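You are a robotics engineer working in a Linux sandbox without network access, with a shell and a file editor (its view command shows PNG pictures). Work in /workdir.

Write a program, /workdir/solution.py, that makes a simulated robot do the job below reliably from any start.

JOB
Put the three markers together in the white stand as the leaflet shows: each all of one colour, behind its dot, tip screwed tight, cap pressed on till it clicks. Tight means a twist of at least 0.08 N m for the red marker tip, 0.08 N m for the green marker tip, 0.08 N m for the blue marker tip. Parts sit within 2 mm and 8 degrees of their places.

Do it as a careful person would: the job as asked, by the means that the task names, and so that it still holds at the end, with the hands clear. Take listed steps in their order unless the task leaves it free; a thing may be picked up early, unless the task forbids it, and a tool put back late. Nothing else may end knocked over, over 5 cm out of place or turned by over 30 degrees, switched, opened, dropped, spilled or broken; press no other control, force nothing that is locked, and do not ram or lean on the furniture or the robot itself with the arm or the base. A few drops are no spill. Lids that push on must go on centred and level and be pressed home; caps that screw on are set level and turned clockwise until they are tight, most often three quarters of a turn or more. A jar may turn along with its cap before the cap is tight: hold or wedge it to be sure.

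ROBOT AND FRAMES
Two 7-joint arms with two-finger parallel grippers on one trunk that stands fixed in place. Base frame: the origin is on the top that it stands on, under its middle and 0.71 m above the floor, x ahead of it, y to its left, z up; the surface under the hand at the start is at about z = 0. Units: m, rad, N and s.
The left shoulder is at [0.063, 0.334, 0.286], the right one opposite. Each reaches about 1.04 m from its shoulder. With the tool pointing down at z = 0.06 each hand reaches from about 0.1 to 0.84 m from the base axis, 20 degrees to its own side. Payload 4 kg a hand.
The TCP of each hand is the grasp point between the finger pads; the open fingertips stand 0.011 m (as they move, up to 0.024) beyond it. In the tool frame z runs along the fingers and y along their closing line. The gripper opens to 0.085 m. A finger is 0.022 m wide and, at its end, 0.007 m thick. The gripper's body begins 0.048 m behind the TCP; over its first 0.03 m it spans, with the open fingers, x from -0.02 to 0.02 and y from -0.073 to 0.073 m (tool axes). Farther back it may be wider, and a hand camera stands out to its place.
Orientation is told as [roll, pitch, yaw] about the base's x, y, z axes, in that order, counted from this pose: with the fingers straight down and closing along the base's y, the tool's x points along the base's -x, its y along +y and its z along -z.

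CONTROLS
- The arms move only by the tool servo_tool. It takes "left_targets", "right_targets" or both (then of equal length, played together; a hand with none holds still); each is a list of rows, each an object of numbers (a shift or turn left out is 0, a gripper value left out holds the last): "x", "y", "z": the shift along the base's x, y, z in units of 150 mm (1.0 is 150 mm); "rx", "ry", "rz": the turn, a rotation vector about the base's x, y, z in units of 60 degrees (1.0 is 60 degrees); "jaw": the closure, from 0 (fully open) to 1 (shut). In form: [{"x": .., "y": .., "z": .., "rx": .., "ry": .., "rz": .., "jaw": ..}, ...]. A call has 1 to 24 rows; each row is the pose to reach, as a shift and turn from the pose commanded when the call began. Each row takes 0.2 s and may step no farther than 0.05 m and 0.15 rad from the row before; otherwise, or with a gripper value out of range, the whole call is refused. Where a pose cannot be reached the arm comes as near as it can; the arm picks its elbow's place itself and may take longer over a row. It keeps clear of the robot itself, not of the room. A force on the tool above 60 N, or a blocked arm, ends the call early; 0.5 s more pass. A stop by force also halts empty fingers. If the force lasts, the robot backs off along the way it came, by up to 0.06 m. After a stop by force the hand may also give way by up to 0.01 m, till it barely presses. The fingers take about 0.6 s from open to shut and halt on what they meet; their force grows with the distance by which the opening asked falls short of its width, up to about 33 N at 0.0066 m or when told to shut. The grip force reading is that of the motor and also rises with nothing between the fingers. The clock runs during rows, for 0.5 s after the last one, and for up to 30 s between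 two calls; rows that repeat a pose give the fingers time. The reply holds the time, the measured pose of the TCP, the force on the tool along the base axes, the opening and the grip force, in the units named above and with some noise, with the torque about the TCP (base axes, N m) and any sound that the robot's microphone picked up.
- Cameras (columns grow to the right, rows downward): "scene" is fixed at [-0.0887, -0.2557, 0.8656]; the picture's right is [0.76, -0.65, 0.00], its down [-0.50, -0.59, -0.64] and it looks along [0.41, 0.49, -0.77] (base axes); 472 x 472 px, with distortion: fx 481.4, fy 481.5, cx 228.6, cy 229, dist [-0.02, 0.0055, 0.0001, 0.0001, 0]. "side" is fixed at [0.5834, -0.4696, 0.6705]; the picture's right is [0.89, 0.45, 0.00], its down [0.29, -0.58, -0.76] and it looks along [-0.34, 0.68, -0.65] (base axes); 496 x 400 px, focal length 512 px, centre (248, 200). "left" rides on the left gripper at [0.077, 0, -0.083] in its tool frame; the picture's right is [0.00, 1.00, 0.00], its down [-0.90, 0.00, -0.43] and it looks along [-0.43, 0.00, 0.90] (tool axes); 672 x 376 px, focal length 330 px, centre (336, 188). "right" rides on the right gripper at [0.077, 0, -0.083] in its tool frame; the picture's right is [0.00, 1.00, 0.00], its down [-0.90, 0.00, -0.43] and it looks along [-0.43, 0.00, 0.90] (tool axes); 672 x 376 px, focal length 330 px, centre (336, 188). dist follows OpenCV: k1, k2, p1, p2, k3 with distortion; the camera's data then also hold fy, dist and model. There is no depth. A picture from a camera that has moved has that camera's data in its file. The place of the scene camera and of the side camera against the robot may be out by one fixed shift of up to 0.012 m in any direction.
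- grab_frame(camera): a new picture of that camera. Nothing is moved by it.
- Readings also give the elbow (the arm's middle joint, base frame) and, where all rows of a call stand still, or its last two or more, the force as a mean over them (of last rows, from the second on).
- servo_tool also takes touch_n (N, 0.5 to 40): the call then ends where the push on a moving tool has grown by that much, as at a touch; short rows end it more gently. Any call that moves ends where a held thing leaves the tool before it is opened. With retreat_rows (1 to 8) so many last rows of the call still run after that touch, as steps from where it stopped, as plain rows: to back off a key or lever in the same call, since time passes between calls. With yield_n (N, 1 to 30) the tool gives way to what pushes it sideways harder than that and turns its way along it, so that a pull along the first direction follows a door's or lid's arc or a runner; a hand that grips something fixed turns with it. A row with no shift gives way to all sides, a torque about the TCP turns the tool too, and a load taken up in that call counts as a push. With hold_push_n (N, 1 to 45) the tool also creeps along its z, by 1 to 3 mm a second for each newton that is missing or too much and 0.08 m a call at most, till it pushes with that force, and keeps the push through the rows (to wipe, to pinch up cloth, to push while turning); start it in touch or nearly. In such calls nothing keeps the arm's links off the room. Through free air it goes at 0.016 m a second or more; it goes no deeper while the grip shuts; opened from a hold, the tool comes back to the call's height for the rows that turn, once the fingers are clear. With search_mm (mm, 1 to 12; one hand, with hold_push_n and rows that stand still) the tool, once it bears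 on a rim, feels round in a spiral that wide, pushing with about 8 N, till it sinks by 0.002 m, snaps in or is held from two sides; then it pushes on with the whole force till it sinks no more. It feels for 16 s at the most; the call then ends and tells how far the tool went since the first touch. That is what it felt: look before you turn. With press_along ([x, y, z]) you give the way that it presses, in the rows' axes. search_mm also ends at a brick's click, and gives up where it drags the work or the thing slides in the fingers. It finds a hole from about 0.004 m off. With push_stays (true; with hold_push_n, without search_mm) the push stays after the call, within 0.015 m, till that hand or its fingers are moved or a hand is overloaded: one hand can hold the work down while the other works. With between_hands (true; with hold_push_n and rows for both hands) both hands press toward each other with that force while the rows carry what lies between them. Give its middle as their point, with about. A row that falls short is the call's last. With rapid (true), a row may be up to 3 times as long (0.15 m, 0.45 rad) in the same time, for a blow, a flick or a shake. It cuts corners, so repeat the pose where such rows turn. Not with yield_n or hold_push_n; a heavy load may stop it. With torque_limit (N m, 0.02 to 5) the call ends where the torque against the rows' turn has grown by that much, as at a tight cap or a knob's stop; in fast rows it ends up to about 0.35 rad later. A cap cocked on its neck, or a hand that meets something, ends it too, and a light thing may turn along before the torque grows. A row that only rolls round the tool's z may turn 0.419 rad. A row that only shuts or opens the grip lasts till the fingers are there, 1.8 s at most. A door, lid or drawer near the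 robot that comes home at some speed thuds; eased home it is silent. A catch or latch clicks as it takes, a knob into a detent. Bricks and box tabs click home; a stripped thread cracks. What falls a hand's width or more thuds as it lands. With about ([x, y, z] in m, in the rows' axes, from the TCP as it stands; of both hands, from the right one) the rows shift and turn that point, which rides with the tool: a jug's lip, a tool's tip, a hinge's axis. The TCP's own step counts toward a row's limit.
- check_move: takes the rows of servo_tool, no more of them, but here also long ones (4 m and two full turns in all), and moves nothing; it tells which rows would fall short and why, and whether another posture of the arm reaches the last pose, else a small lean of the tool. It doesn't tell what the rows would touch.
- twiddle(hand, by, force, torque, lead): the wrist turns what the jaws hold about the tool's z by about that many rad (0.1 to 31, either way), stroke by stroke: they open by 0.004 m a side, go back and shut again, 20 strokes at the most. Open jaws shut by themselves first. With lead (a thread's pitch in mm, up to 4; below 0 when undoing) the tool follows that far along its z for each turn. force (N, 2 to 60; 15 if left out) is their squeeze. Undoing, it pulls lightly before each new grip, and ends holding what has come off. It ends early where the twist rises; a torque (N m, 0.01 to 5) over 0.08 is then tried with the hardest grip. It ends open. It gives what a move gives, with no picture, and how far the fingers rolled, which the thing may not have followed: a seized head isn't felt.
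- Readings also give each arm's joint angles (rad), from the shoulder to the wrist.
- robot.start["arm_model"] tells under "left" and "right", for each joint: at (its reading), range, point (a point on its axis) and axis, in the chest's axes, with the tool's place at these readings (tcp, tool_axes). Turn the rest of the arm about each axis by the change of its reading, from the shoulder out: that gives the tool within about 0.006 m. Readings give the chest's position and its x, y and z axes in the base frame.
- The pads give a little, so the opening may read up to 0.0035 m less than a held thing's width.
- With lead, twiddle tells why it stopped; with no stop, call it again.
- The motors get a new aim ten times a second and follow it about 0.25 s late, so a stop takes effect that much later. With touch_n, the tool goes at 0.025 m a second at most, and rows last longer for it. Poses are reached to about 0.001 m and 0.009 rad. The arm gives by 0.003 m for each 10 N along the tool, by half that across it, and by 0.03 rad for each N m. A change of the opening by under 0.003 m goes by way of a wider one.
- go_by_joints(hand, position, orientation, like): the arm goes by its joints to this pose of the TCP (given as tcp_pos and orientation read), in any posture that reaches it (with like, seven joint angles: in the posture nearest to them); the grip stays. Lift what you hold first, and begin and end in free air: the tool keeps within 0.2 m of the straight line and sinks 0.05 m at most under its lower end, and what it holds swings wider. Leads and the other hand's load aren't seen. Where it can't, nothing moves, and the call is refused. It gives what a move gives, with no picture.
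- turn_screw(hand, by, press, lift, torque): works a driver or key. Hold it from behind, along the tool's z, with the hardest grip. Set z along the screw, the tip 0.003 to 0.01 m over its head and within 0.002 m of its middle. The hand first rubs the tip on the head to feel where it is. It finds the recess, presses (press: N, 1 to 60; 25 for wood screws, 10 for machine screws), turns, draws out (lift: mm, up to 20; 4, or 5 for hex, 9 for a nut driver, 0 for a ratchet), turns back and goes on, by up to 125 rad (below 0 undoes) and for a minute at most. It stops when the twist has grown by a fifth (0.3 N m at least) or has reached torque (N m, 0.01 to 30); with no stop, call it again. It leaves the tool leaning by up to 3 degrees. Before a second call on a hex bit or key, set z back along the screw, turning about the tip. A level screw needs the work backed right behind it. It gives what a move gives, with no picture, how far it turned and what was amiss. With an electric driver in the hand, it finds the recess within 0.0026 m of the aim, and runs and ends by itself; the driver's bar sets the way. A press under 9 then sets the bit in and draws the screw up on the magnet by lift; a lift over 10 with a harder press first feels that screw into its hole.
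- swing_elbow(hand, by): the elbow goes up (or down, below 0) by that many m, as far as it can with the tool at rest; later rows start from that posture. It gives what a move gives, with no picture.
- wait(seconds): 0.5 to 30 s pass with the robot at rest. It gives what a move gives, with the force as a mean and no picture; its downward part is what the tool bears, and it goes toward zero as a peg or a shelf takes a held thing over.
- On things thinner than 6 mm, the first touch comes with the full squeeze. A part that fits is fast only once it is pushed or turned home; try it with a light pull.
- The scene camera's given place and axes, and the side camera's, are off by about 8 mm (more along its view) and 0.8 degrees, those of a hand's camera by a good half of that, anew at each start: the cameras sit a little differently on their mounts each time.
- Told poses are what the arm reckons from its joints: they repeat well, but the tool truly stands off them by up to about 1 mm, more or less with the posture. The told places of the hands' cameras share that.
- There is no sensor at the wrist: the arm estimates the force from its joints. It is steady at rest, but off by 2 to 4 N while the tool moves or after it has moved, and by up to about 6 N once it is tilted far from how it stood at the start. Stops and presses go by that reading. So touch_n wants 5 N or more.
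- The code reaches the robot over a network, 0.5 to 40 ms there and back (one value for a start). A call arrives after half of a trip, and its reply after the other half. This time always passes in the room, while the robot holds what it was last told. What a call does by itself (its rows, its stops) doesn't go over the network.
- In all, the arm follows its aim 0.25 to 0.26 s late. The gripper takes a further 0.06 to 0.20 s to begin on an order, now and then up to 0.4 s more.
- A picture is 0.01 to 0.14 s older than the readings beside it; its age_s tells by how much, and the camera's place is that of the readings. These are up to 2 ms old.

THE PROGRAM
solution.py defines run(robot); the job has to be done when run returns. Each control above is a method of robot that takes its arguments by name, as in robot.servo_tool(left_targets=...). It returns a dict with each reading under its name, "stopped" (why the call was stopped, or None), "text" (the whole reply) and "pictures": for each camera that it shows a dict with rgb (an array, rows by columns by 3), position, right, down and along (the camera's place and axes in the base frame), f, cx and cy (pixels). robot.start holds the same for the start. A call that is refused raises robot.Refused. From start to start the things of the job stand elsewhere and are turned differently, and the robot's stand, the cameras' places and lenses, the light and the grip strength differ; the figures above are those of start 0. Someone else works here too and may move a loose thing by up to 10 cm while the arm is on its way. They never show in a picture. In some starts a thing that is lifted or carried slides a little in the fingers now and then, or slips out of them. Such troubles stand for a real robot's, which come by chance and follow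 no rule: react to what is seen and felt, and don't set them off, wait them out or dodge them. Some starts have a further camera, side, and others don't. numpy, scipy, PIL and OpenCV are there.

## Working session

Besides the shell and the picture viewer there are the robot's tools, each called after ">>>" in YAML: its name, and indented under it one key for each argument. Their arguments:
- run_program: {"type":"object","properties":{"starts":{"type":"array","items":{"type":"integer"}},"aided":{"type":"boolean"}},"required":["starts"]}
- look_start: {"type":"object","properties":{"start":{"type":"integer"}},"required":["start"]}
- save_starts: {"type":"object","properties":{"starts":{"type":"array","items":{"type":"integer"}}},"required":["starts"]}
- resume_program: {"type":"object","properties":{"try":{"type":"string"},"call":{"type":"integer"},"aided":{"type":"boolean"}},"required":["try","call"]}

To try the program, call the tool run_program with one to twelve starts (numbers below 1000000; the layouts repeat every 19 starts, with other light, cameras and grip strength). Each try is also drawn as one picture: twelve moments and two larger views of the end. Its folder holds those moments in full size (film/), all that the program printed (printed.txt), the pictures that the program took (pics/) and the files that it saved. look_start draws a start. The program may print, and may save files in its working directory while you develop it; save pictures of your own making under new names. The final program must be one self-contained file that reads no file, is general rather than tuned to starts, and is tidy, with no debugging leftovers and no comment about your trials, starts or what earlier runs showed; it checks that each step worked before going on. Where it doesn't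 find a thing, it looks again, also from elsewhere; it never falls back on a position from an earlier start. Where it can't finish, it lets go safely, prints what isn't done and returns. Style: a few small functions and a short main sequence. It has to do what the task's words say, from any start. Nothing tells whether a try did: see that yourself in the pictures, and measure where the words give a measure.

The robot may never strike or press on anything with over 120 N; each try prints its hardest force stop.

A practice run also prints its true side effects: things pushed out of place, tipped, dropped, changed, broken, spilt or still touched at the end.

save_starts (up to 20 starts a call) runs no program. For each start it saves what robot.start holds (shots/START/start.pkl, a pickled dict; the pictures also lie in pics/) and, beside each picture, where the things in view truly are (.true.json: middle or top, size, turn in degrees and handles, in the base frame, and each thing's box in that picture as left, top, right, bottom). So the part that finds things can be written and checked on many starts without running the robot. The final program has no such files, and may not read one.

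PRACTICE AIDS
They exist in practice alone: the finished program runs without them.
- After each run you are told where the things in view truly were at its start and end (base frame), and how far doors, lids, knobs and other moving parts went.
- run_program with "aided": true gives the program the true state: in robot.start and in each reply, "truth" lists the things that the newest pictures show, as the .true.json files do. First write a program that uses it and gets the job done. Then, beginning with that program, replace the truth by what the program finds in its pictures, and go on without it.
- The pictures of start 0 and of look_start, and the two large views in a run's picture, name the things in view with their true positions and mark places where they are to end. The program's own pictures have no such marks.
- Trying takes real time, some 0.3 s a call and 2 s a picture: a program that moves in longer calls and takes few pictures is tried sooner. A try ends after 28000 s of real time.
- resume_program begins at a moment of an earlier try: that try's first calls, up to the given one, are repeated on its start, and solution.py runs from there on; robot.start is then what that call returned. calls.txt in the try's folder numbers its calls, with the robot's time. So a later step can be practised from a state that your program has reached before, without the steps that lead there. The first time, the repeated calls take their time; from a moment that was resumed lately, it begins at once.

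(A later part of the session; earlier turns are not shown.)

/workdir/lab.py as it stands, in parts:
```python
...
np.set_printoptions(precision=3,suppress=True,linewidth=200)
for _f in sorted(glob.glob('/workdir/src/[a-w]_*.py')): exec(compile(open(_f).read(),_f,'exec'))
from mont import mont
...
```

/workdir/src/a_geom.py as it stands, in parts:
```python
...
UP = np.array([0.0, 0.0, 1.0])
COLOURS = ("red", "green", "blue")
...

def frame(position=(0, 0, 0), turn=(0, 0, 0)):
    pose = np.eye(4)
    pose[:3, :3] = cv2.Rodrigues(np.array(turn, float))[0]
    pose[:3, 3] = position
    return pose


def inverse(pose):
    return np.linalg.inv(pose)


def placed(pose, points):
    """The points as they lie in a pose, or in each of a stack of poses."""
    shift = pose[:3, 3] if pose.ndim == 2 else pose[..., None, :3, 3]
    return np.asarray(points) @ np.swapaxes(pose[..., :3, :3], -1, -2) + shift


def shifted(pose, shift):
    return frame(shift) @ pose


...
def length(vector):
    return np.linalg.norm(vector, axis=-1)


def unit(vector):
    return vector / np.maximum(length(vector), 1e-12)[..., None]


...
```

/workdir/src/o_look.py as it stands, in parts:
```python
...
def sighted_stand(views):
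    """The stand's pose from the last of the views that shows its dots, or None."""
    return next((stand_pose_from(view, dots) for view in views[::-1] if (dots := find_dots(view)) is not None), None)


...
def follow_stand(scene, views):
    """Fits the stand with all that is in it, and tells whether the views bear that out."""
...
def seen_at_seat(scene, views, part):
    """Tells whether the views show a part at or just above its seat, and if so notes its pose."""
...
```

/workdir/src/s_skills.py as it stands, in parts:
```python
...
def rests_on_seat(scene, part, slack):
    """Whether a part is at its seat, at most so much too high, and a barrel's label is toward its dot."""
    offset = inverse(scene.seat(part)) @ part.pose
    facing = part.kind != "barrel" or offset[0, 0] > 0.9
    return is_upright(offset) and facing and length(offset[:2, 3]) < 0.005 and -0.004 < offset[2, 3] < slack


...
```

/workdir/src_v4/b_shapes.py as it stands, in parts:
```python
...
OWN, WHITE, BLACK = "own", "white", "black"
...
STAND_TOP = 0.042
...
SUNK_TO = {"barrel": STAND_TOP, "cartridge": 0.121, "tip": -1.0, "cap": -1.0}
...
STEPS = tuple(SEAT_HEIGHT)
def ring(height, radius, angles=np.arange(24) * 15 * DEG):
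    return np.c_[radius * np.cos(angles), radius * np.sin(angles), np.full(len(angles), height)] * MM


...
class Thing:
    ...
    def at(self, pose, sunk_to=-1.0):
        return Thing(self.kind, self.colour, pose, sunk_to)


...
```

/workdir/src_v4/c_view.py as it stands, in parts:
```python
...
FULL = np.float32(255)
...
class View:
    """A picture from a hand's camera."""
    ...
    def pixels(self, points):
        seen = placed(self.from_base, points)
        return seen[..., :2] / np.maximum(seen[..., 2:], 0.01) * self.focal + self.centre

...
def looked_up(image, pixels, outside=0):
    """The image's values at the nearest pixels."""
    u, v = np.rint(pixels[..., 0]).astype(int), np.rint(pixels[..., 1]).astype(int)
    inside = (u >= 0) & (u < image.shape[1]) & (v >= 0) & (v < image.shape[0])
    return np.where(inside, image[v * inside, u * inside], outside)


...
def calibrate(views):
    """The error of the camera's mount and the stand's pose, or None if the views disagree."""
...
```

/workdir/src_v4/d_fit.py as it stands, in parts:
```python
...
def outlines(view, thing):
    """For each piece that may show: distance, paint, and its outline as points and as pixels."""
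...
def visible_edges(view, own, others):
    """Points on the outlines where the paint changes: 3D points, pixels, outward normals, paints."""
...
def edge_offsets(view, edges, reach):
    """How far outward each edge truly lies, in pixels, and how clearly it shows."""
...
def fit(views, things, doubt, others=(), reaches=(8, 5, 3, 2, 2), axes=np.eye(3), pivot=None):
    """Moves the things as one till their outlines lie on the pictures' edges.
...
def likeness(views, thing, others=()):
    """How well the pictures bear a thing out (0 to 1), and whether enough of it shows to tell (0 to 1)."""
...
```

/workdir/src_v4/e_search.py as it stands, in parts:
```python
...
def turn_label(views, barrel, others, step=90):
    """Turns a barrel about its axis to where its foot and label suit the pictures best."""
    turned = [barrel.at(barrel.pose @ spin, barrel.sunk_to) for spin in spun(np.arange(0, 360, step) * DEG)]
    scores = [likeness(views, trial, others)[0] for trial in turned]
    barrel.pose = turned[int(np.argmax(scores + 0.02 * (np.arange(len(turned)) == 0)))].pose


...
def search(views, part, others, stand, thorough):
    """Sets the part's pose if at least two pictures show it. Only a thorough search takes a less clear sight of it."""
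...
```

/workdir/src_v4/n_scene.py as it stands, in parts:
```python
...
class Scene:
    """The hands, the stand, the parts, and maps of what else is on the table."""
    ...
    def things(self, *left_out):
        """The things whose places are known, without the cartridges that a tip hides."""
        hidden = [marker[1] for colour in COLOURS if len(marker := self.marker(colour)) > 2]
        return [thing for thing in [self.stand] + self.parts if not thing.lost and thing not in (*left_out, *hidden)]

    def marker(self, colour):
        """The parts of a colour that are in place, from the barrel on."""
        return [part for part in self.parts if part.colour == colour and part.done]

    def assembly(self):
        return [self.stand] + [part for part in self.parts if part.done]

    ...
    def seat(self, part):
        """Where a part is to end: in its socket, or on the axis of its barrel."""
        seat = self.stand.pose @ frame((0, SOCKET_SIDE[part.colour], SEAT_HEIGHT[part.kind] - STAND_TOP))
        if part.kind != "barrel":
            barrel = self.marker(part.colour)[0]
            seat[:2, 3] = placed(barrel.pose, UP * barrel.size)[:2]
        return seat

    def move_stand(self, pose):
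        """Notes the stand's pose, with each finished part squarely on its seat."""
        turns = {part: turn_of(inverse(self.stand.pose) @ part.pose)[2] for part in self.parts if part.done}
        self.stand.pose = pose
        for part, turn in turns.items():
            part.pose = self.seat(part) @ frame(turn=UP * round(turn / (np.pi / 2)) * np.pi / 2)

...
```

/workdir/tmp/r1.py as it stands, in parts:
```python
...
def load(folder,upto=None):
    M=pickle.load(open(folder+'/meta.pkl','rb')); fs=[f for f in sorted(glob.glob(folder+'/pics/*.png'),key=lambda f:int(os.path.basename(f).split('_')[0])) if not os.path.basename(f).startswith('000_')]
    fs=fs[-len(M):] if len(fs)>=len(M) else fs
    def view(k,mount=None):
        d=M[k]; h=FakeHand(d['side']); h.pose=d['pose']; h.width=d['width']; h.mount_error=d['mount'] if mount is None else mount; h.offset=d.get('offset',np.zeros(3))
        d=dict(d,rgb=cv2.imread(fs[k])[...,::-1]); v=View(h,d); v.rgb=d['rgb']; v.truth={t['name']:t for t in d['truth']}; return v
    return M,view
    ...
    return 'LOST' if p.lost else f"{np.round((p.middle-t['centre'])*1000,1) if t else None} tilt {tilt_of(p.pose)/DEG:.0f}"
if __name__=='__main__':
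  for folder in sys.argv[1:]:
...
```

View /workdir/tmp/chk.png

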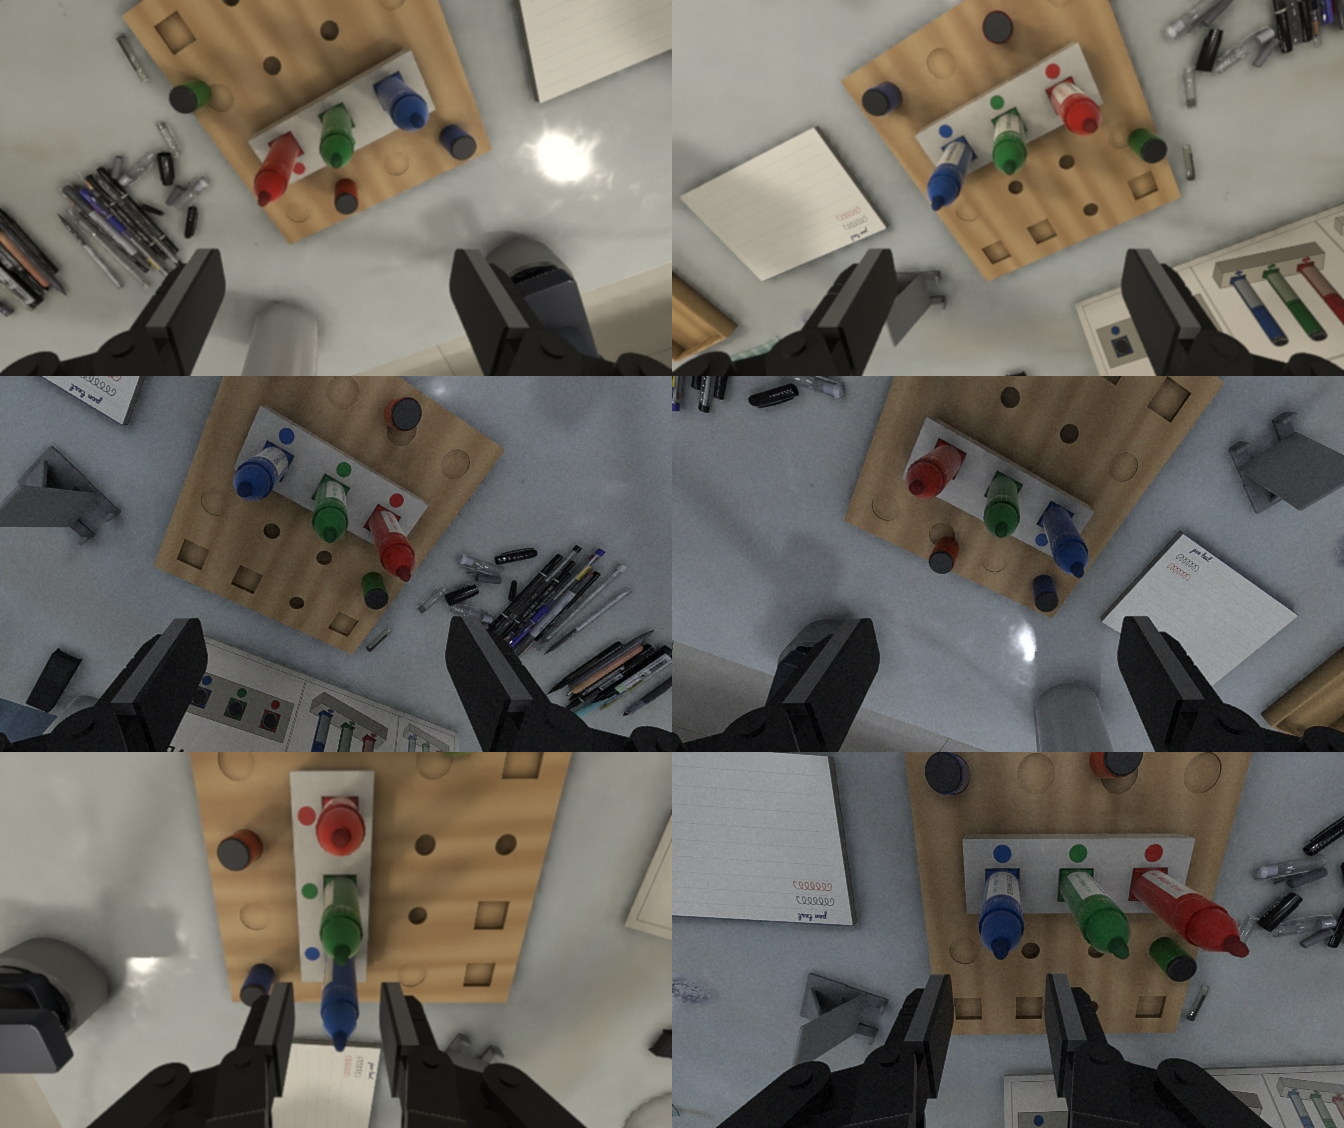

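```bash
cd /workdir; for k in barrel cartridge tip cap; do echo $k; grep -h "seen_at_seat" runs/018_*/log.txt runs/015_*/log.txt | grep " $k:" | sed -E 's/.* lk ([0-9.]+)\/([0-9.]+) off \[(.*)\]/\1 \2 \3/' | python3 -c "
import sys,numpy as np
a=np.array([[float(x) for x in l.split()] for l in sys.stdin]); np.set_printoptions(precision=2,suppress=True,linewidth=200)
print(len(a),'min',a.min(0),'max',a.max(0),'mean',a.mean(0),'sd',a.std(0)); print(np.sort(a[:,4]))"; done; cat tmp/r6.py; cat tmp/ed.py; cat src/p_plan.py | head -60
```

```text
barrel
73 min [ 0.   1.  -0.5 -0.4 -2. ] max [  0.93   1.    68.7   49.4  115.1 ] mean [0.76 1.   0.84 0.71 0.42] sd [ 0.12  0.    8.    5.74 13.52]
[ -2.   -2.   -1.9  -1.8  -1.8  -1.8  -1.8  -1.7  -1.7  -1.7  -1.7  -1.6  -1.6  -1.6  -1.5  -1.5  -1.5  -1.5  -1.5  -1.4  -1.4  -1.4  -1.4  -1.4  -1.4  -1.3  -1.3  -1.3  -1.3  -1.3  -1.3  -1.3  -1.2
  -1.2  -1.2  -1.2  -1.1  -1.1  -1.1  -1.1  -1.1  -1.1  -1.1  -1.1  -1.1  -1.1  -1.   -1.   -1.   -1.   -1.   -1.   -0.9  -0.9  -0.9  -0.9  -0.8  -0.8  -0.8  -0.8  -0.8  -0.8  -0.8  -0.8  -0.7  -0.7
  -0.7  -0.6  -0.5  -0.4   0.2   0.7 115.1]
cartridge
72 min [0. 0. 0. 0. 0.] max [0. 0. 0. 0. 0.] mean [0. 0. 0. 0. 0.] sd [0. 0. 0. 0. 0.]
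[0. 0. 0. 0. 0. 0. 0. 0. 0. 0. 0. 0. 0. 0. 0. 0. 0. 0. 0. 0. 0. 0. 0. 0. 0. 0. 0. 0. 0. 0. 0. 0. 0. 0. 0. 0. 0. 0. 0. 0. 0. 0. 0. 0. 0. 0. 0. 0. 0. 0. 0. 0. 0. 0. 0. 0. 0. 0. 0. 0. 0. 0. 0. 0. 0. 0.
 0. 0. 0. 0. 0. 0.]
tip
73 min [   0.     1.    -1.2 -171.7  -96.8] max [ 0.95  1.   59.1   0.8  -0.2 ] mean [ 0.79  1.    0.46 -2.25 -3.2 ] sd [ 0.11  0.    6.92 19.97 11.08]
[-96.8  -3.9  -3.9  -3.6  -3.5  -3.4  -3.4  -3.3  -3.3  -3.2  -3.2  -3.1  -3.   -3.   -2.9  -2.9  -2.8  -2.8  -2.8  -2.8  -2.7  -2.7  -2.5  -2.5  -2.5  -2.5  -2.5  -2.3  -2.3  -2.3  -2.3  -2.3  -2.2
  -2.2  -2.2  -2.2  -2.   -1.9  -1.8  -1.8  -1.7  -1.7  -1.6  -1.6  -1.3  -1.3  -1.3  -1.2  -1.2  -1.2  -1.   -1.   -1.   -1.   -1.   -1.   -0.9  -0.9  -0.8  -0.8  -0.8  -0.7  -0.7  -0.7  -0.7  -0.7
  -0.7  -0.4  -0.4  -0.3  -0.2  -0.2  -0.2]
cap
73 min [   0.     1.    -0.6   -0.5 -112.6] max [  0.94   1.    84.9  112.4    0.6 ] mean [ 0.87  1.    1.15  1.55 -1.63] sd [ 0.11  0.    9.87 13.07 13.08]
[-112.6   -0.8   -0.7   -0.6   -0.6   -0.6   -0.5   -0.5   -0.5   -0.5   -0.4   -0.4   -0.4   -0.4   -0.4   -0.4   -0.4   -0.4   -0.3   -0.3   -0.3   -0.3   -0.3   -0.3   -0.3   -0.3   -0.3   -0.2
   -0.2   -0.2   -0.2   -0.2   -0.2   -0.2   -0.2   -0.2   -0.2   -0.2   -0.1   -0.1   -0.1   -0.1   -0.1   -0.1   -0.1    0.    -0.     0.    -0.     0.1    0.1    0.1    0.1    0.2    0.2    0.2
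    0.2    0.2    0.2    0.2    0.3    0.3    0.4    0.4    0.4    0.4    0.4    0.4    0.5    0.5    0.5    0.5    0.6]
# replay each find_again of the fault runs: search on its first three views
exec(open('tmp/r1.py').read().split("if __name__")[0])
import re
for folder in sys.argv[1:]:
    M,view=load(folder); last=[]; 
    for line in open(folder+'/log.txt'):
        if m:=re.match(r'      \. view (\d+)',line): last.append(int(m[1]))
        if m:=re.match(r'  find_again \(.*?\) (\w+) (\w+):',line):
            ks=last[-3:]; sc=scene_at(M,ks[0]); V=[view(k) for k in ks]; T={}
            for v in V: T.update(v.truth)
            p=next(p for p in sc.parts if (p.colour,p.kind)==(m[1],m[2])); p.lost=True
            t=time.time()
            for th in (False,True):
                if p.lost: search(V,p,sc.things(),sc.stand,th)
            tr=T.get(f'{p.colour} {NM[p.kind]}',{})
            print(folder[-3:],p,err(p,T),'true',tr.get('tilt'),'' if p.lost else np.round(likeness(V,p,sc.things(p)),2),f'{time.time()-t:.1f}s','| was',line.split('| err')[-1].strip()[:22])
def sub(f,a,b):
    f='/workdir/src/'+f; s=open(f).read(); assert s.count(a)==1,(f,s.count(a),a); open(f,'w').write(s.replace(a,b))
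def between(f,a,b,new):
    """replace from the start of a up to (not including) b; b=None: to the end"""
    f='/workdir/src/'+f; s=open(f).read(); i=s.index(a); j=s.index(b,i+1) if b else len(s); open(f,'w').write(s[:i]+new+s[j:])


# ---------------------------------------------------------------- choosing a hand, a grip and a goal

GRIP_HEIGHT = {"barrel": 0.085, "cartridge": 0.095, "tip": 0.0285, "cap": 0.036}
STRAIGHT_UP_TO = {"barrel": 0.088, "cartridge": 0.087, "tip": 0.025, "cap": 0.038}
DETOUR_COST = 8
WEDGED_COST = 65


@dataclass
class Plan:
    cost: float
    hand: Hand
    part: Thing
    grip: np.ndarray  # the tool's pose in the part's frame
    goal: np.ndarray  # the part's pose in the frame of its seat if the plan is final, else in the base frame
    final: bool

    def goal_pose(self, scene):
        return scene.seat(self.part) @ self.goal if self.final else self.goal


def opening_for(part):
    return 2 * RADIUS[part.kind] + 0.009


def top_grip(part):
    return frame(UP * GRIP_HEIGHT[part.kind]) @ FINGERS_DOWN


def repeat_costs(part, picks):
    """A cost for each pose of the tool that is like one in which the part could not be picked up."""
    changes = inverse(np.reshape(part.tried_picks, (-1, 1, 4, 4))) @ picks
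    alike = ramp(np.trace(changes[..., :3, :3], axis1=2, axis2=3), 1.5, 3) * (length(changes[..., :3, 3]) < 0.04)
    return DETOUR_COST * alike.sum(0)


def ranked_plans(scene, part, spins, grips, goals, costs, final):
    """The best plans for each hand, out of all pairs of a grip (with its spin about the part) and a goal."""
    origin = scene.seat(part) if final else np.eye(4)
    picks, puts = part.pose @ spins @ grips, origin @ goals @ grips[:, None]
    costs = costs + repeat_costs(part, picks)[:, None]
    hands = [hand for hand in scene.hands if hand.load] or scene.hands
    totals = []
    for hand in hands:
        rolls = hand.roll(picks)[:, None]
        turning = 0.25 * np.abs(hand.roll(puts) - rolls) + 0.1 * np.abs(rolls - hand.roll(hand.pose))
        totals.append(costs + (not hand.load) * hand.strain(picks)[:, None] + hand.strain(puts) + turning + hand.parked)
    worth = np.min(totals, axis=0) < UNWORKABLE
    crowding, beneath = np.zeros(worth.shape), scene.marker(part.colour) if final else []
    crowding[worth] = scene.crowding(puts[worth], hand_skin(opening_for(part)), part, *beneath)
    plans = []
    for hand, total in zip(hands, totals + crowding + np.random.uniform(0, 0.5 * part.tries + 0.01, worth.shape)):
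        for grip in np.argsort(total.min(1))[:5]:
            spin = spins[grip]
            plans += [Plan(total[grip, goal], hand, part, spin @ grips[grip], goals[goal] @ inverse(spin), final)
                      for goal in np.argsort(total[grip])[[0, 3]] if total[grip, goal] < UNWORKABLE]
    return plans
```

```bash
cd /workdir; cat tmp/r1.py; grep -n "CONVINCING =" -r src; grep -n -A3 "def is_upright" -r src; cat > tmp/i1.py <<'EOF'
# replay the inspection of the tips from a run's saved pictures
import sys, json, glob, types
from PIL import Image
exec(''.join(open(f).read() for f in sorted(glob.glob('/workdir/src/[a-w]_*.py'))))
np.set_printoptions(precision=2,suppress=True,linewidth=200)
CAM=np.eye(4); CAM[:3,:3]=np.transpose([[0,1,0],unit(np.array([-.9,0,-.43])),unit(np.array([-.43,0,.9]))]); CAM[:3,3]=(0.077,0,-0.083)
def load(folder):
    hands={s:types.SimpleNamespace(side=s,offset=np.zeros(3),mount_error=np.eye(4),width=0.085,pose=np.eye(4)) for s in('left','right')}
    def view(name):
        p=json.load(open(f'{folder}/pics/{name}.json')); p['rgb']=np.array(Image.open(f'{folder}/pics/{name}.png').convert('RGB'))
        h=hands[name.split('_')[1]]
        told=frame(p['position'],Rotation.from_matrix(np.transpose([p['right'],p['down'],p['along']])).as_rotvec())
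        h.pose=shifted(told@inverse(CAM),h.offset); return View(h,p)
    names=[f.split('/')[-1][:-4] for f in sorted(glob.glob(folder+'/pics/*.png')) if '/000_' not in f]
    stand=None
    for s,h in hands.items():
        h.mount_error,pose=calibrate([view(n) for n in names if n.endswith(s)][:14])
        if stand is None: stand=shifted(pose,UP*(STAND_TOP-pose[2,3]))
        h.offset=stand[:3,3]-pose[:3,3]
    return view,names,stand
def scene_with(stand,upto):
    sc=Scene.__new__(Scene); sc.stand=Thing('stand',pose=stand); sc.parts=[Thing(k,c,lost=True) for k in STEPS for c in COLOURS]
    for p in sc.parts:
        if STEPS.index(p.kind)<=STEPS.index(upto): p.pose=sc.seat(p); p.lost=False; p.done=True; p.sunk_to=SUNK_TO[p.kind]
    return sc
if __name__=='__main__':
  for folder,ns in (('runs/022_start327',('360_right','363_right')),('runs/022_start333',('358_left','361_left'))):
    view,names,stand=load(folder); V=[view(n) for n in ns]; sc=scene_with(stand,'tip'); follow_stand(sc,V)
    for c in COLOURS:
        p=sc.marker(c)[-1]; s=seen_at_seat(sc,V,p)
        print(folder,p,s,(p.pose[:3,3]-sc.seat(p)[:3,3])*1000,np.array(likeness(V,p,sc.things(p))),rests_on_seat(sc,p,0.003))
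EOF
./py tmp/i1.py
```

```text
# replay of the survey's recognition
from lab import *
class FakeRobot:
    class Refused(Exception): pass
    def __init__(s,n): s.start=pickle.load(open(f'/workdir/shots/{n%19}/start.pkl','rb'))
NM={'barrel':'marker barrel','cartridge':'ink cartridge','tip':'marker tip','cap':'marker cap'}
def scene_at(M,k,s=0):
    sc=Scene(FakeRobot(s))
    for t,(kind,col,pose,sunk,lost,done) in zip([sc.stand]+sc.parts,M[k]['things']): t.pose,t.sunk_to,t.lost,t.done=pose,sunk,lost,done
    return sc
def load(folder,upto=None):
    M=pickle.load(open(folder+'/meta.pkl','rb')); fs=[f for f in sorted(glob.glob(folder+'/pics/*.png'),key=lambda f:int(os.path.basename(f).split('_')[0])) if not os.path.basename(f).startswith('000_')]
    fs=fs[-len(M):] if len(fs)>=len(M) else fs
    def view(k,mount=None):
        d=M[k]; h=FakeHand(d['side']); h.pose=d['pose']; h.width=d['width']; h.mount_error=d['mount'] if mount is None else mount; h.offset=d.get('offset',np.zeros(3))
        d=dict(d,rgb=cv2.imread(fs[k])[...,::-1]); v=View(h,d); v.rgb=d['rgb']; v.truth={t['name']:t for t in d['truth']}; return v
    return M,view
def err(p,T):
    t=T.get(f'{p.colour} {NM[p.kind]}')
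    return 'LOST' if p.lost else f"{np.round((p.middle-t['centre'])*1000,1) if t else None} tilt {tilt_of(p.pose)/DEG:.0f}"
if __name__=='__main__':
  for folder in sys.argv[1:]:
    M,view=load(folder); mounts={d['side']:d['mount'] for d in M[28:]}
    V=[view(k,mounts.get(M[k]['side'])) for k in range(28)]; T={}
    for v in V: T.update(v.truth)
    sc=Scene(FakeRobot(0)); sc.stand.pose=M[28]['things'][0][2]
    W=[V[k] for k in (0,2,4,6,14,16,18,20,10,11,12,13,24,25,26,27)]
    t=time.time(); recognise(sc,W); print(folder,time.time()-t)
    for p in sc.parts: print('  ',p,err(p,T),'' if p.lost else np.round(likeness(W,p,sc.things(p)),2))
src/e_search.py:5:CONVINCING = 0.45
src/e_search.py:10:def is_upright(pose):
src/e_search.py-11-    return tilt_of(pose) < 25 * DEG
src/e_search.py-12-
src/e_search.py-13-
runs/022_start327 red tip True [-0.18  0.19 -3.3 ] [0.78 1.  ] True
runs/022_start327 green tip True [-0.49  0.1  -4.18] [0.69 1.  ] False
runs/022_start327 blue tip True [-0.58  0.09 -2.04] [0.76 1.  ] True
runs/022_start333 red tip True [-0.43 -0.08 -1.68] [0.82 1.  ] True
runs/022_start333 green tip True [-0.71 -0.07 -3.65] [0.8 1. ] True
runs/022_start333 blue tip True [-0.64 -0.35 -4.22] [0.74 1.  ] False
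```

```bash
cd /workdir; cat > tmp/i2.py <<'EOF'
exec(open('tmp/i1.py').read().split("if __name__")[0])
tiles=[]
for folder,ns in (('runs/022_start327',('360_right','363_right')),('runs/022_start333',('358_left','361_left'))):
    view,names,stand=load(folder); V=[view(n) for n in ns]; sc=scene_with(stand,'tip'); follow_stand(sc,V)
    for v in V:
      row=[]
      for c in COLOURS:
        p=sc.marker(c)[-1]; u0,v0=np.rint(v.pixels(p.middle)).astype(int)-32; Z=6
        im=cv2.resize(np.uint8(np.clip(v.rgb*v.gains*150,0,255))[v0:v0+64,u0:u0+64],None,fx=Z,fy=Z,interpolation=cv2.INTER_CUBIC)
        e=visible_edges(v,outlines(v,p),[q for o in sc.things(p) for q in outlines(v,o)]); off,cl=edge_offsets(v,e,3)
        for r,o,k in zip(e,off,cl):
            a=(r[3:5]-(u0,v0)+.5)*Z; b=a+o*r[5:7]*Z
            cv2.circle(im,tuple(np.int32(a)),2,(255,255,0),-1)
            if k>0.1: cv2.line(im,tuple(np.int32(a)),tuple(np.int32(b)),(255,255,255),1)
        row.append(im)
      tiles.append(np.hstack(row))
Image.fromarray(np.vstack(tiles)).save('tmp/chk.png')
EOF
./py tmp/i2.py
```

```text
(no output)
```

View /workdir/tmp/chk.png

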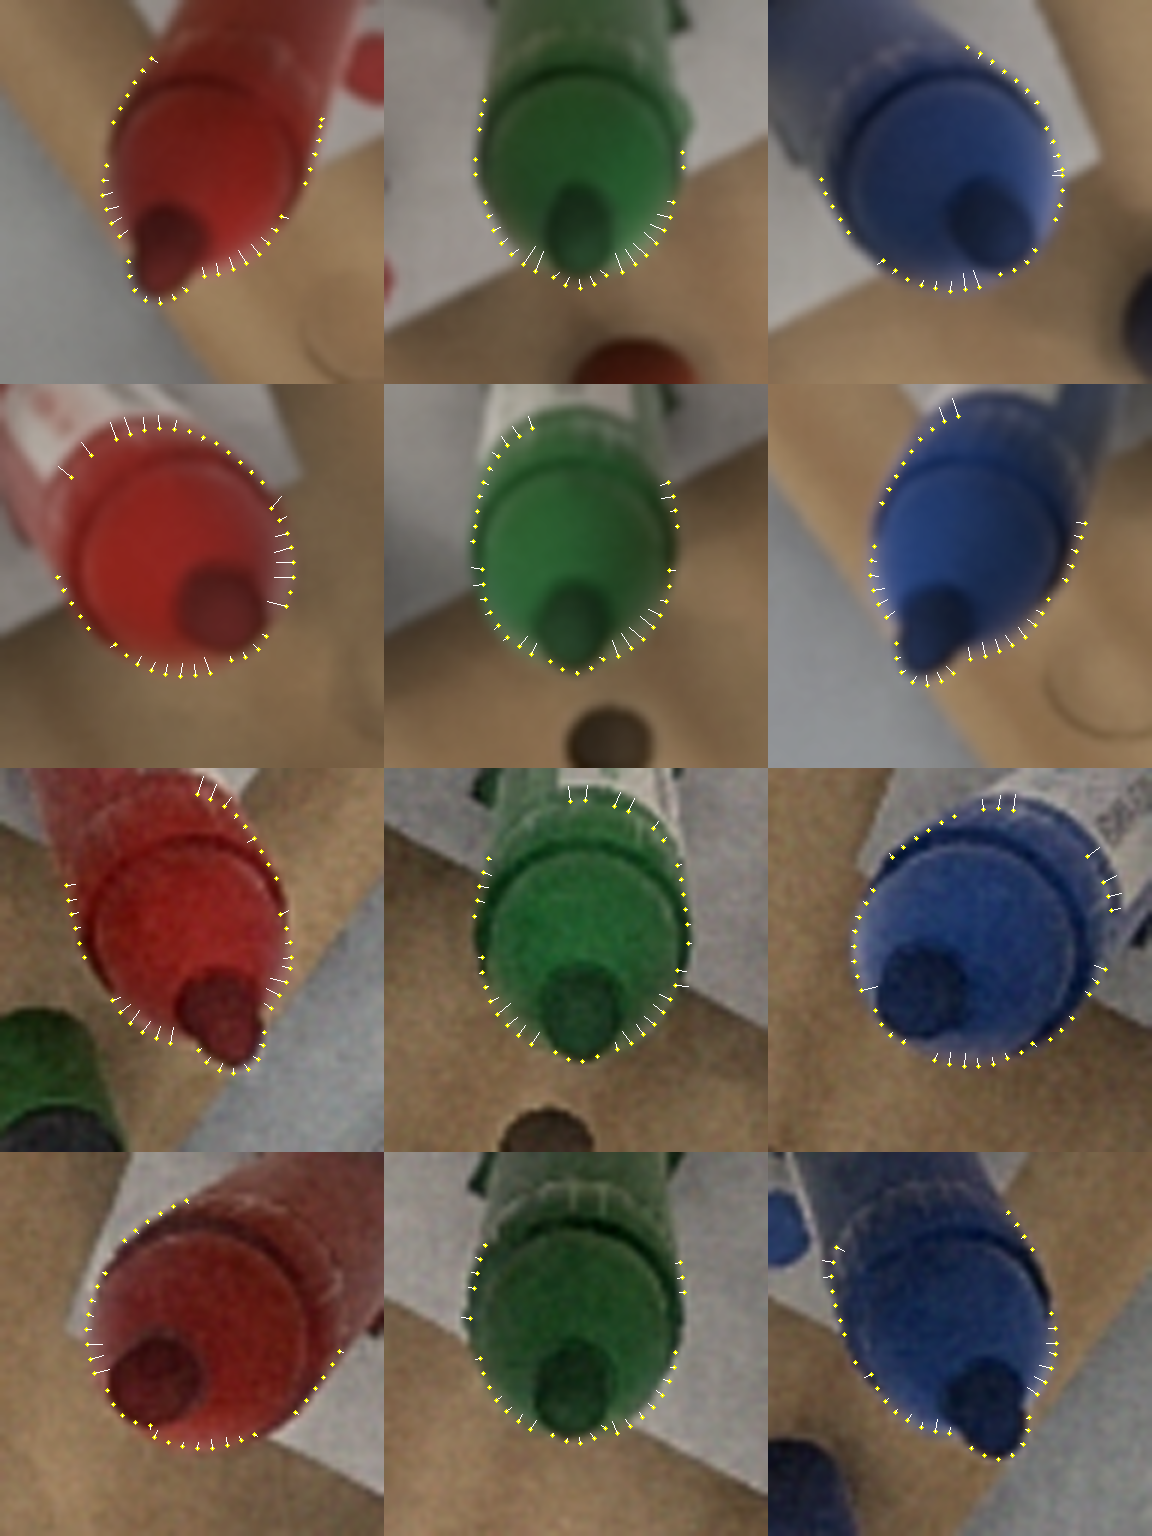

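```bash
cd /workdir; nproc; cat > tmp/i3.py <<'EOF'
exec(open('tmp/i1.py').read().split("if __name__")[0])
import multiprocessing as mp, pickle
def job(folder):
    out=[]
    try: view,names,stand=load(folder)
    except Exception as e: return [(folder,'ERR',str(e))]
    z=[json.load(open(f'{folder}/pics/{n}.json'))['position'][2] for n in names]
    hi=[k>=28 and abs(v-0.353)<0.004 for k,v in enumerate(z)]
    groups=[[k for k,_ in g] for t,g in itertools.groupby(enumerate(hi),key=lambda a:a[1]) if t]
    pairs=[g for g in groups if len(g)==2]
    if len(pairs)!=4: return [(folder,'SKIP',[len(g) for g in groups])]
    for step,(kind,g) in enumerate(zip(STEPS,pairs)):
        V=[view(names[k]) for k in g]; sc=scene_with(stand,kind)
        if (ps:=sighted_stand(V)) is not None: sc.move_stand(ps)
        ok=follow_stand(sc,V); best=max(np.prod(likeness(V,t,sc.things(t))) for t in sc.assembly() if t in sc.things())
        out.append((folder,'stand',kind,best))
        for c in COLOURS:
          for present,p in ((True,sc.marker(c)[-1]),)+(((False,[q for q in sc.parts if q.colour==c][step+1]),) if step<3 else ()):
            trial,others=p.at(sc.seat(p),SUNK_TO[p.kind]),sc.things(p)
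            if p.kind=='cartridge':
                top=placed(trial.pose,ring(88,4)); s=np.mean([looked_up(v.masks[WHITE]*v.open_air,v.pixels(top)) for v in V])/FULL
            else:
                if p.kind=='barrel': turn_label(V,trial,others)
                fit(V,[trial],(1,1,3,.3,.3,0),others); s=np.prod(likeness(V,trial,others))
            o=inverse(sc.seat(p))@trial.pose
            out.append((folder,p.kind,present,c,s,length(o[:2,3])*1000,o[2,3]*1000,o[0,0]))
    return out
if __name__=='__main__':
    cv2.setNumThreads(1)
    with mp.Pool(4) as pool: R=sum(pool.map(job,sorted(sum((glob.glob(f'runs/{n}_start*') for n in sys.argv[1:]),[]))),[])
    pickle.dump(R,open('tmp/i3.pkl','wb'))
    print([r for r in R if r[1] in('ERR','SKIP')])
    for k in STEPS: print('stand at',k,np.sort([r[3] for r in R if r[1]=='stand' and r[2]==k])[:5])
    for k in STEPS:
        for pr in (True,False):
            a=np.array([r[4:] for r in R if r[1]==k and r[2]==pr])
            if len(a): print(k,'present' if pr else 'absent',len(a),'score',np.sort(a[:,0])[:5],np.sort(a[:,0])[-5:],'xy max',a[:,1].max().round(1),'z',np.percentile(a[:,2],[0,5,50,95,100]),'facing',a[:,3].min().round(2))
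EOF
time OMP_NUM_THREADS=1 ./py tmp/i3.py 015 018 020 022
```

```text
2
[('runs/015_start209', 'SKIP', [2, 2, 2, 1, 1, 3]), ('runs/015_start210', 'SKIP', [2, 2, 2, 1, 1, 3]), ('runs/015_start213', 'SKIP', [2, 2, 2, 1, 1, 3]), ('runs/015_start217', 'SKIP', [2, 2, 2, 1, 1, 3]), ('runs/015_start221', 'SKIP', [2, 2, 2, 1, 1, 3]), ('runs/015_start226', 'SKIP', [2, 2, 2, 1, 3]), ('runs/018_start300', 'SKIP', [2, 2, 2, 1, 1, 3]), ('runs/018_start301', 'SKIP', [2, 2, 2, 1, 3]), ('runs/018_start302', 'SKIP', [2, 2, 2, 1, 1, 3]), ('runs/018_start303', 'SKIP', [2, 2, 2, 1, 1, 3]), ('runs/018_start304', 'SKIP', [2, 2, 2, 1, 1, 3]), ('runs/018_start305', 'SKIP', [2, 2, 2, 1, 1, 3]), ('runs/018_start306', 'SKIP', [3, 2, 2, 2, 1, 1, 3]), ('runs/018_start307', 'SKIP', [2, 2, 2, 1, 1, 3]), ('runs/018_start308', 'SKIP', [2, 2, 2, 1, 1, 2, 2]), ('runs/018_start309', 'SKIP', [1]), ('runs/018_start311', 'SKIP', [2, 2, 2, 1, 1, 3]), ('runs/020_start312', 'SKIP', [2, 2, 2, 1, 1, 3]), ('runs/020_start313', 'SKIP', [2, 2, 2, 1, 3]), ('runs/020_start314', 'SKIP', [2, 2, 2, 1, 1, 3]), ('runs/020_start315', 'SKIP', [2, 2, 2, 1, 1, 3]), ('runs/020_start316', 'SKIP', [2, 2, 2, 1, 1, 3]), ('runs/020_start318', 'SKIP', [2, 2, 2, 1, 1, 3]), ('runs/020_start319', 'SKIP', [2, 2, 2, 1, 1, 3]), ('runs/020_start320', 'SKIP', [2, 2, 2, 1, 1, 3]), ('runs/020_start321', 'SKIP', [2, 2, 2, 1, 3]), ('runs/020_start322', 'SKIP', [2, 2, 2, 1, 1, 3]), ('runs/020_start323', 'SKIP', [2, 2, 2, 1, 1, 3]), ('runs/022_start325', 'SKIP', [3, 2, 2, 2, 1, 1, 3]), ('runs/022_start326', 'SKIP', [2, 2, 2, 1, 1, 3]), ('runs/022_start327', 'SKIP', [2, 2, 2, 6, 6, 6, 1, 3]), ('runs/022_start328', 'SKIP', [6, 2, 2, 2, 1, 3]), ('runs/022_start329', 'SKIP', [2, 2, 2, 1, 1, 3]), ('runs/022_start330', 'SKIP', [2, 2, 2, 1, 1, 3]), ('runs/022_start331',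 'SKIP', [2, 2, 2, 1, 1, 3]), ('runs/022_start332', 'SKIP', [2, 2, 2, 1, 1, 3]), ('runs/022_start333', 'SKIP', [2, 2, 2, 6, 6, 6, 1, 3]), ('runs/022_start334', 'SKIP', [2, 2, 2, 1, 3]), ('runs/022_start335', 'SKIP', [3, 2, 2, 2, 1, 1, 3])]
stand at barrel [0.87 0.93 0.94 0.94 0.95]
stand at cartridge [0.92 0.93 0.95 0.95 0.95]
stand at tip [0.91 0.93 0.94 0.95 0.95]
stand at cap [0.92 0.93 0.94 0.94 0.95]
barrel present 27 score [0.63 0.64 0.66 0.7  0.71] [0.87 0.87 0.88 0.91 0.91] xy max 0.4 z [-1.99 -1.81 -1.38 -0.81 -0.76] facing 1.0
cartridge present 27 score [1. 1. 1. 1. 1.] [1. 1. 1. 1. 1.] xy max 0.0 z [0. 0. 0. 0. 0.] facing 1.0
cartridge absent 27 score [0. 0. 0. 0. 0.] [0.17 0.17 0.18 0.19 0.2 ] xy max 0.0 z [0. 0. 0. 0. 0.] facing 1.0
tip present 27 score [0.7  0.7  0.7  0.71 0.75] [0.84 0.84 0.85 0.85 0.86] xy max 1.5 z [-4.68 -4.08 -2.11 -0.64 -0.29] facing 1.0
tip absent 27 score [0.12 0.13 0.13 0.13 0.13] [0.17 0.18 0.18 0.18 0.18] xy max 1.1 z [-6.25 -5.59 -3.48 -2.49 -2.29] facing 1.0
cap present 27 score [0.76 0.8  0.81 0.81 0.81] [0.93 0.93 0.93 0.94 0.94] xy max 0.4 z [-0.77 -0.52 -0.01  0.62  0.63] facing 1.0
cap absent 27 score [0.17 0.19 0.19 0.19 0.19] [0.25 0.26 0.26 0.27 0.3 ] xy max 1.1 z [-2.38 -1.72 -0.88  2.3   4.08] facing 1.0
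real	0m50.173s
user	1m31.101s
sys	0m4.817s
```

```bash
cd /workdir; cat > tmp/i4.py <<'EOF'
import re,glob,sys,numpy as np,collections
np.set_printoptions(precision=2,suppress=True,linewidth=200)
D=collections.defaultdict(list)
for f in sorted(sum((glob.glob(f'runs/{n}_start*/log.txt') for n in sys.argv[1:]),[])):
    tw=[]
    for l in open(f):
        if m:=re.match(r'  pose_below \S+ \w+ (\w+):.* lk ([\d.]+)',l): D['below '+m[1]].append(float(m[2]))
        if m:=re.match(r'  see_load \S+ (\w+) \w+ (\w+):.* lk ([\d.]+)/',l): D['load '+m[2]].append(float(m[3]))
        if 'twiddle' in l: D['twiddle lines'].append(l)
for k,v in sorted(D.items()):
    if k!='twiddle lines': print(k,len(v),np.sort(v)[:8],np.median(v))
print(D['twiddle lines'][0],D['twiddle lines'][1])
r=[float(re.search(r'fingers rolled: (-?[\d.]+)',l)[1]) for l in D['twiddle lines']]; print(np.sort(r))
EOF
python3 tmp/i4.py 015 018
```

```text
below barrel 88 [0.65 0.67 0.69 0.7  0.71 0.74 0.75 0.76] 0.86
below cap 77 [0.65 0.68 0.71 0.72 0.72 0.73 0.73 0.74] 0.84
below cartridge 72 [0.67 0.69 0.74 0.75 0.76 0.78 0.78 0.78] 0.89
below tip 72 [0.66 0.66 0.69 0.7  0.72 0.73 0.74 0.74] 0.81
load barrel 98 [0.52 0.74 0.74 0.75 0.77 0.79 0.8  0.81] 0.9
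load cap 77 [0.7  0.7  0.77 0.78 0.8  0.83 0.85 0.85] 0.96
load cartridge 72 [0.63 0.64 0.65 0.65 0.66 0.67 0.67 0.67] 0.77
load tip 72 [0.68 0.79 0.8  0.8  0.8  0.8  0.8  0.8 ] 0.88
      . twiddle r 365.0 [0.3043, 0.0021, 0.1417] [0, 0, -180] F [1.7, 0.4, 1.3] w 0.04 j 1.1 0.5 0.3 1.9 -0.2 0.8 -0.8 ez 0.66 {'by': 25, 'force': 15, 'lead': 2, 'torque': 0.16} ['fingers rolled: 15.621', 'strokes: 7', 'stopped: the twist at the wrist rose to the torque asked for']
       . twiddle r 376.5 [0.3043, 0.0021, 0.1415] [0, 0, 169] F [-0.5, 1.3, 1.4] w 0.0397 j 1.2 0.5 0.3 1.9 -0.2 0.8 -0.9 ez 0.66 {'by': 25, 'force': 15, 'lead': 2, 'torque': 0.16} ['fingers rolled: 0.035', 'strokes: 2', 'stopped: the twist at the wrist rose to the torque asked for']

[ 0.04  0.04  0.04  0.04  0.04  0.04  0.04  0.04  0.04  0.04  0.04  0.04  0.04  0.04  0.04  0.04  0.04  0.04  0.04  0.04  0.04  0.04  0.04  0.04  0.04  0.04  0.04  0.04  0.04  0.04  0.04  0.04  0.04
  0.04  0.04  0.04  0.04  0.04  0.04  0.04  0.04  0.04  0.04  0.04  0.04  0.04  0.04  0.04  0.04  0.04  0.04  0.04  0.04  0.04  0.05  0.05  0.05  0.05  0.05  0.05  0.05  0.05  0.05  0.14  0.14  0.16
  0.16  0.16  0.19  0.21  0.21  0.21 15.34 15.45 15.45 15.45 15.45 15.45 15.45 15.45 15.52 15.52 15.52 15.52 15.52 15.52 15.52 15.52 15.52 15.55 15.55 15.57 15.6  15.6  15.62 15.62 15.62 15.62 15.62
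 15.62 15.62 15.62 15.62 15.62 15.62 15.62 15.62 15.62 15.62 15.62 15.62 15.62 15.62 15.62 15.62 15.62 15.64 15.64 15.71 15.71 15.71 15.72 15.72 15.72 15.72 15.72 15.74 15.79 15.79 15.79 15.79 15.79
 15.79 15.79 15.83 15.83 15.9  15.9  15.9  15.9  15.9  15.9  15.9  15.9 ]
```

```bash
cd /workdir; python3 - <<'EOF'
s=open('tmp/i3.py').read()
s=s.replace("pairs=[g for g in groups if len(g)==2]","pairs=[g for g in groups if len(g)==2][:3]+[[len(names)-2,len(names)-1]]\n    if folder[-3:] in ('327','333'): pairs=pairs[:3]")
s=s.replace("if len(pairs)!=4:","if len(pairs)<3:")
open('tmp/i3.py','w').write(s)
EOF
time OMP_NUM_THREADS=1 ./py tmp/i3.py 015 018 020 022; for s in 325 328 335; do echo $s; python3 - <<EOF
import json,glob
for f in sorted(glob.glob('runs/022_start$s/pics/*.json'))[32:62]:
    p=json.load(open(f))['position']; print(f.split('/')[-1][:-5],[round(x,2) for x in p],end='; ')
print()
EOF
done
```

```text
[('runs/018_start309', 'SKIP', [1])]
stand at barrel [0.86 0.87 0.89 0.89 0.89]
stand at cartridge [0.89 0.89 0.92 0.92 0.93]
stand at tip [0.88 0.91 0.91 0.92 0.93]
stand at cap [0.91 0.92 0.93 0.93 0.93]
barrel present 141 score [0.57 0.62 0.62 0.62 0.62] [0.91 0.91 0.91 0.91 0.92] xy max 0.7 z [-2.02 -1.87 -1.21 -0.4   0.79] facing 1.0
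cartridge present 141 score [1. 1. 1. 1. 1.] [1. 1. 1. 1. 1.] xy max 0.0 z [0. 0. 0. 0. 0.] facing 1.0
cartridge absent 141 score [0. 0. 0. 0. 0.] [0.19 0.2  0.2  0.21 0.21] xy max 0.0 z [0. 0. 0. 0. 0.] facing 1.0
tip present 141 score [0.67 0.68 0.69 0.7  0.7 ] [0.89 0.89 0.91 0.94 0.95] xy max 1.5 z [-4.68 -3.56 -2.   -0.42 -0.08] facing 1.0
tip absent 141 score [0.12 0.12 0.12 0.12 0.12] [0.18 0.19 0.19 0.19 0.19] xy max 1.3 z [-7.24 -5.95 -3.74 -2.52 -1.61] facing 1.0
cap present 135 score [0.75 0.76 0.76 0.77 0.77] [0.94 0.94 0.94 0.94 0.95] xy max 0.8 z [-0.77 -0.53 -0.08  0.51  0.73] facing 1.0
cap absent 141 score [0.13 0.15 0.16 0.17 0.17] [0.31 0.31 0.31 0.31 0.32] xy max 1.3 z [-3.92 -1.8  -1.01  1.31  7.66] facing 1.0
325
110_right [0.52, -0.1, 0.26]; 114_right [0.52, -0.1, 0.22]; 125_right [0.23, -0.03, 0.28]; 136_right [0.33, -0.07, 0.25]; 140_right [0.33, -0.07, 0.21]; 152_right [0.23, 0.07, 0.28]; 165_left [0.59, 0.16, 0.25]; 168_left [0.59, 0.16, 0.21]; 182_left [0.29, 0.03, 0.35]; 185_left [0.42, 0.0, 0.35]; 189_left [0.38, 0.13, 0.35]; 194_left [0.48, 0.04, 0.26]; 198_left [0.48, 0.04, 0.22]; 208_left [0.27, -0.06, 0.28]; 216_left [0.27, -0.06, 0.28]; 228_left [0.27, -0.06, 0.28]; 237_left [0.27, -0.06, 0.28]; 246_left [0.24, -0.04, 0.35]; 249_left [0.37, 0.06, 0.35]; 255_left [0.38, -0.0, 0.26]; 258_left [0.38, -0.0, 0.22]; 267_left [0.23, -0.01, 0.37]; 276_left [0.3, -0.05, 0.26]; 279_left [0.3, -0.05, 0.22]; 288_left [0.23, -0.07, 0.37]; 298_left [0.31, 0.0, 0.26]; 301_left [0.31, 0.0, 0.22]; 309_left [0.23, 0.05, 0.37]; 318_left [0.25, -0.04, 0.35]; 321_left [0.37, 0.06, 0.35]; 
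328
113_right [0.53, 0.0, 0.21]; 117_right [0.54, 0.0, 0.17]; 127_right [0.55, -0.25, 0.21]; 138_right [0.55, -0.33, 0.11]; 141_right [0.55, -0.33, 0.08]; 152_right [0.53, -0.2, 0.26]; 169_right [0.39, 0.01, 0.35]; 173_right [0.52, 0.03, 0.35]; 176_right [0.47, -0.09, 0.35]; 191_left [0.39, 0.03, 0.35]; 195_left [0.52, 0.03, 0.35]; 198_left [0.46, 0.14, 0.35]; 204_left [0.49, 0.08, 0.22]; 207_left [0.49, 0.08, 0.18]; 217_left [0.37, 0.14, 0.16]; 226_left [0.39, 0.19, 0.25]; 230_left [0.39, 0.19, 0.21]; 240_left [0.27, -0.16, 0.28]; 254_right [0.54, -0.13, 0.25]; 257_right [0.54, -0.13, 0.21]; 267_right [0.26, -0.08, 0.28]; 276_right [0.37, -0.3, 0.25]; 279_right [0.37, -0.3, 0.21]; 289_right [0.26, 0.04, 0.28]; 298_right [0.24, -0.04, 0.35]; 301_right [0.35, -0.14, 0.35]; 307_right [0.31, -0.02, 0.26]; 310_right [0.31, -0.02, 0.23]; 319_right [0.23, -0.01, 0.37]; 328_right [0.38, -0.02, 0.26]; 
335
118_left [0.35, 0.43, 0.15]; 121_left [0.35, 0.43, 0.11]; 132_left [0.3, 0.41, 0.35]; 135_left [0.41, 0.35, 0.35]; 139_left [0.3, 0.28, 0.35]; 146_left [0.35, 0.43, 0.15]; 149_left [0.35, 0.43, 0.11]; 159_left [0.43, -0.28, 0.22]; 174_right [0.39, 0.0, 0.25]; 177_right [0.39, 0.0, 0.21]; 187_right [0.2, 0.22, 0.28]; 201_right [0.43, -0.38, 0.25]; 204_right [0.43, -0.38, 0.21]; 216_right [0.18, 0.05, 0.28]; 228_left [0.35, 0.23, 0.25]; 231_left [0.35, 0.23, 0.21]; 241_left [0.24, 0.04, 0.28]; 249_left [0.2, 0.06, 0.35]; 252_left [0.31, 0.16, 0.35]; 258_left [0.26, 0.04, 0.26]; 261_left [0.26, 0.04, 0.22]; 269_left [0.18, 0.03, 0.37]; 280_left [0.33, 0.1, 0.26]; 283_left [0.33, 0.1, 0.22]; 292_left [0.18, 0.09, 0.37]; 304_right [0.25, 0.16, 0.26]; 307_right [0.25, 0.16, 0.22]; 315_right [0.18, 0.17, 0.37]; 324_right [0.18, 0.14, 0.35]; 327_right [0.33, 0.08, 0.35]; 
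real	1m7.356s
user	2m4.529s
sys	0m6.369s
```

```bash
cd /workdir; cat > tmp/sheet.py <<'EOF'
import sys
from PIL import Image,ImageDraw
L=sys.argv[1:]; cols=2 if len(L)<=4 else 3; w,h=(672,376) if cols==2 else (538,301)
o=Image.new('RGB',(w*cols,h*((len(L)+cols-1)//cols)))
for k,a in enumerate(L):
    r,n=a.split(':'); i=Image.open(f'runs/{r}/pics/{n}.png').convert('RGB').resize((w,h)); ImageDraw.Draw(i).text((4,4),a,fill='yellow'); o.paste(i,(w*(k%cols),h*(k//cols)))
o.save('tmp/chk.png')
EOF
python3 tmp/sheet.py 022_start325:{168,182,194,198,208,216,228,237,246}_left; sed -n 150,222p runs/022_start325/calls.txt | awk '{printf "%s %s %s | ", $1,$2,$4} END{print ""}'
```

```text
150 185.3 servo_tool | 151 188.4 servo_tool | 152 189.4 wait | 153 190.6 servo_tool | 154 191.5 servo_tool | 155 194.1 servo_tool | 156 195.1 wait | 157 195.1 grab_frame | 158 198.7 servo_tool | 159 199.7 wait | 160 199.8 grab_frame | 161 203.3 servo_tool | 162 204.4 wait | 163 204.4 grab_frame | 164 205.5 check_move | 165 209.0 servo_tool | 166 210.2 servo_tool | 167 211.2 wait | 168 211.2 grab_frame | 169 213.9 servo_tool | 170 214.9 wait | 171 215.0 grab_frame | 172 215.9 servo_tool | 173 218.7 servo_tool | 174 219.8 servo_tool | 175 221.0 servo_tool | 176 221.9 servo_tool | 177 224.7 servo_tool | 178 225.5 servo_tool | 179 226.6 wait | 180 226.6 grab_frame | 181 227.7 servo_tool | 182 229.2 servo_tool | 183 230.0 servo_tool | 184 230.9 servo_tool | 185 231.7 servo_tool | 186 232.4 servo_tool | 187 233.4 wait | 188 233.5 grab_frame | 189 234.5 servo_tool | 190 235.2 servo_tool | 191 236.0 servo_tool | 192 236.8 servo_tool | 193 238.3 servo_tool | 194 239.0 servo_tool | 195 240.0 servo_tool | 196 240.7 servo_tool | 197 241.4 servo_tool | 198 242.5 wait | 199 242.5 grab_frame | 200 243.5 servo_tool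 | 201 244.2 servo_tool | 202 245.8 servo_tool | 203 246.5 servo_tool | 204 247.4 servo_tool | 205 248.2 servo_tool | 206 248.9 servo_tool | 207 249.9 wait | 208 250.0 grab_frame | 209 251.0 servo_tool | 210 252.9 servo_tool | 211 253.9 servo_tool | 212 254.8 servo_tool | 213 255.9 servo_tool | 214 257.3 servo_tool | 215 258.3 wait | 216 258.4 grab_frame | 217 263.5 servo_tool | 218 264.6 wait | 219 264.6 grab_frame | 220 265.1 check_move | 221 270.3 servo_tool | 222 271.2 servo_tool | 
```

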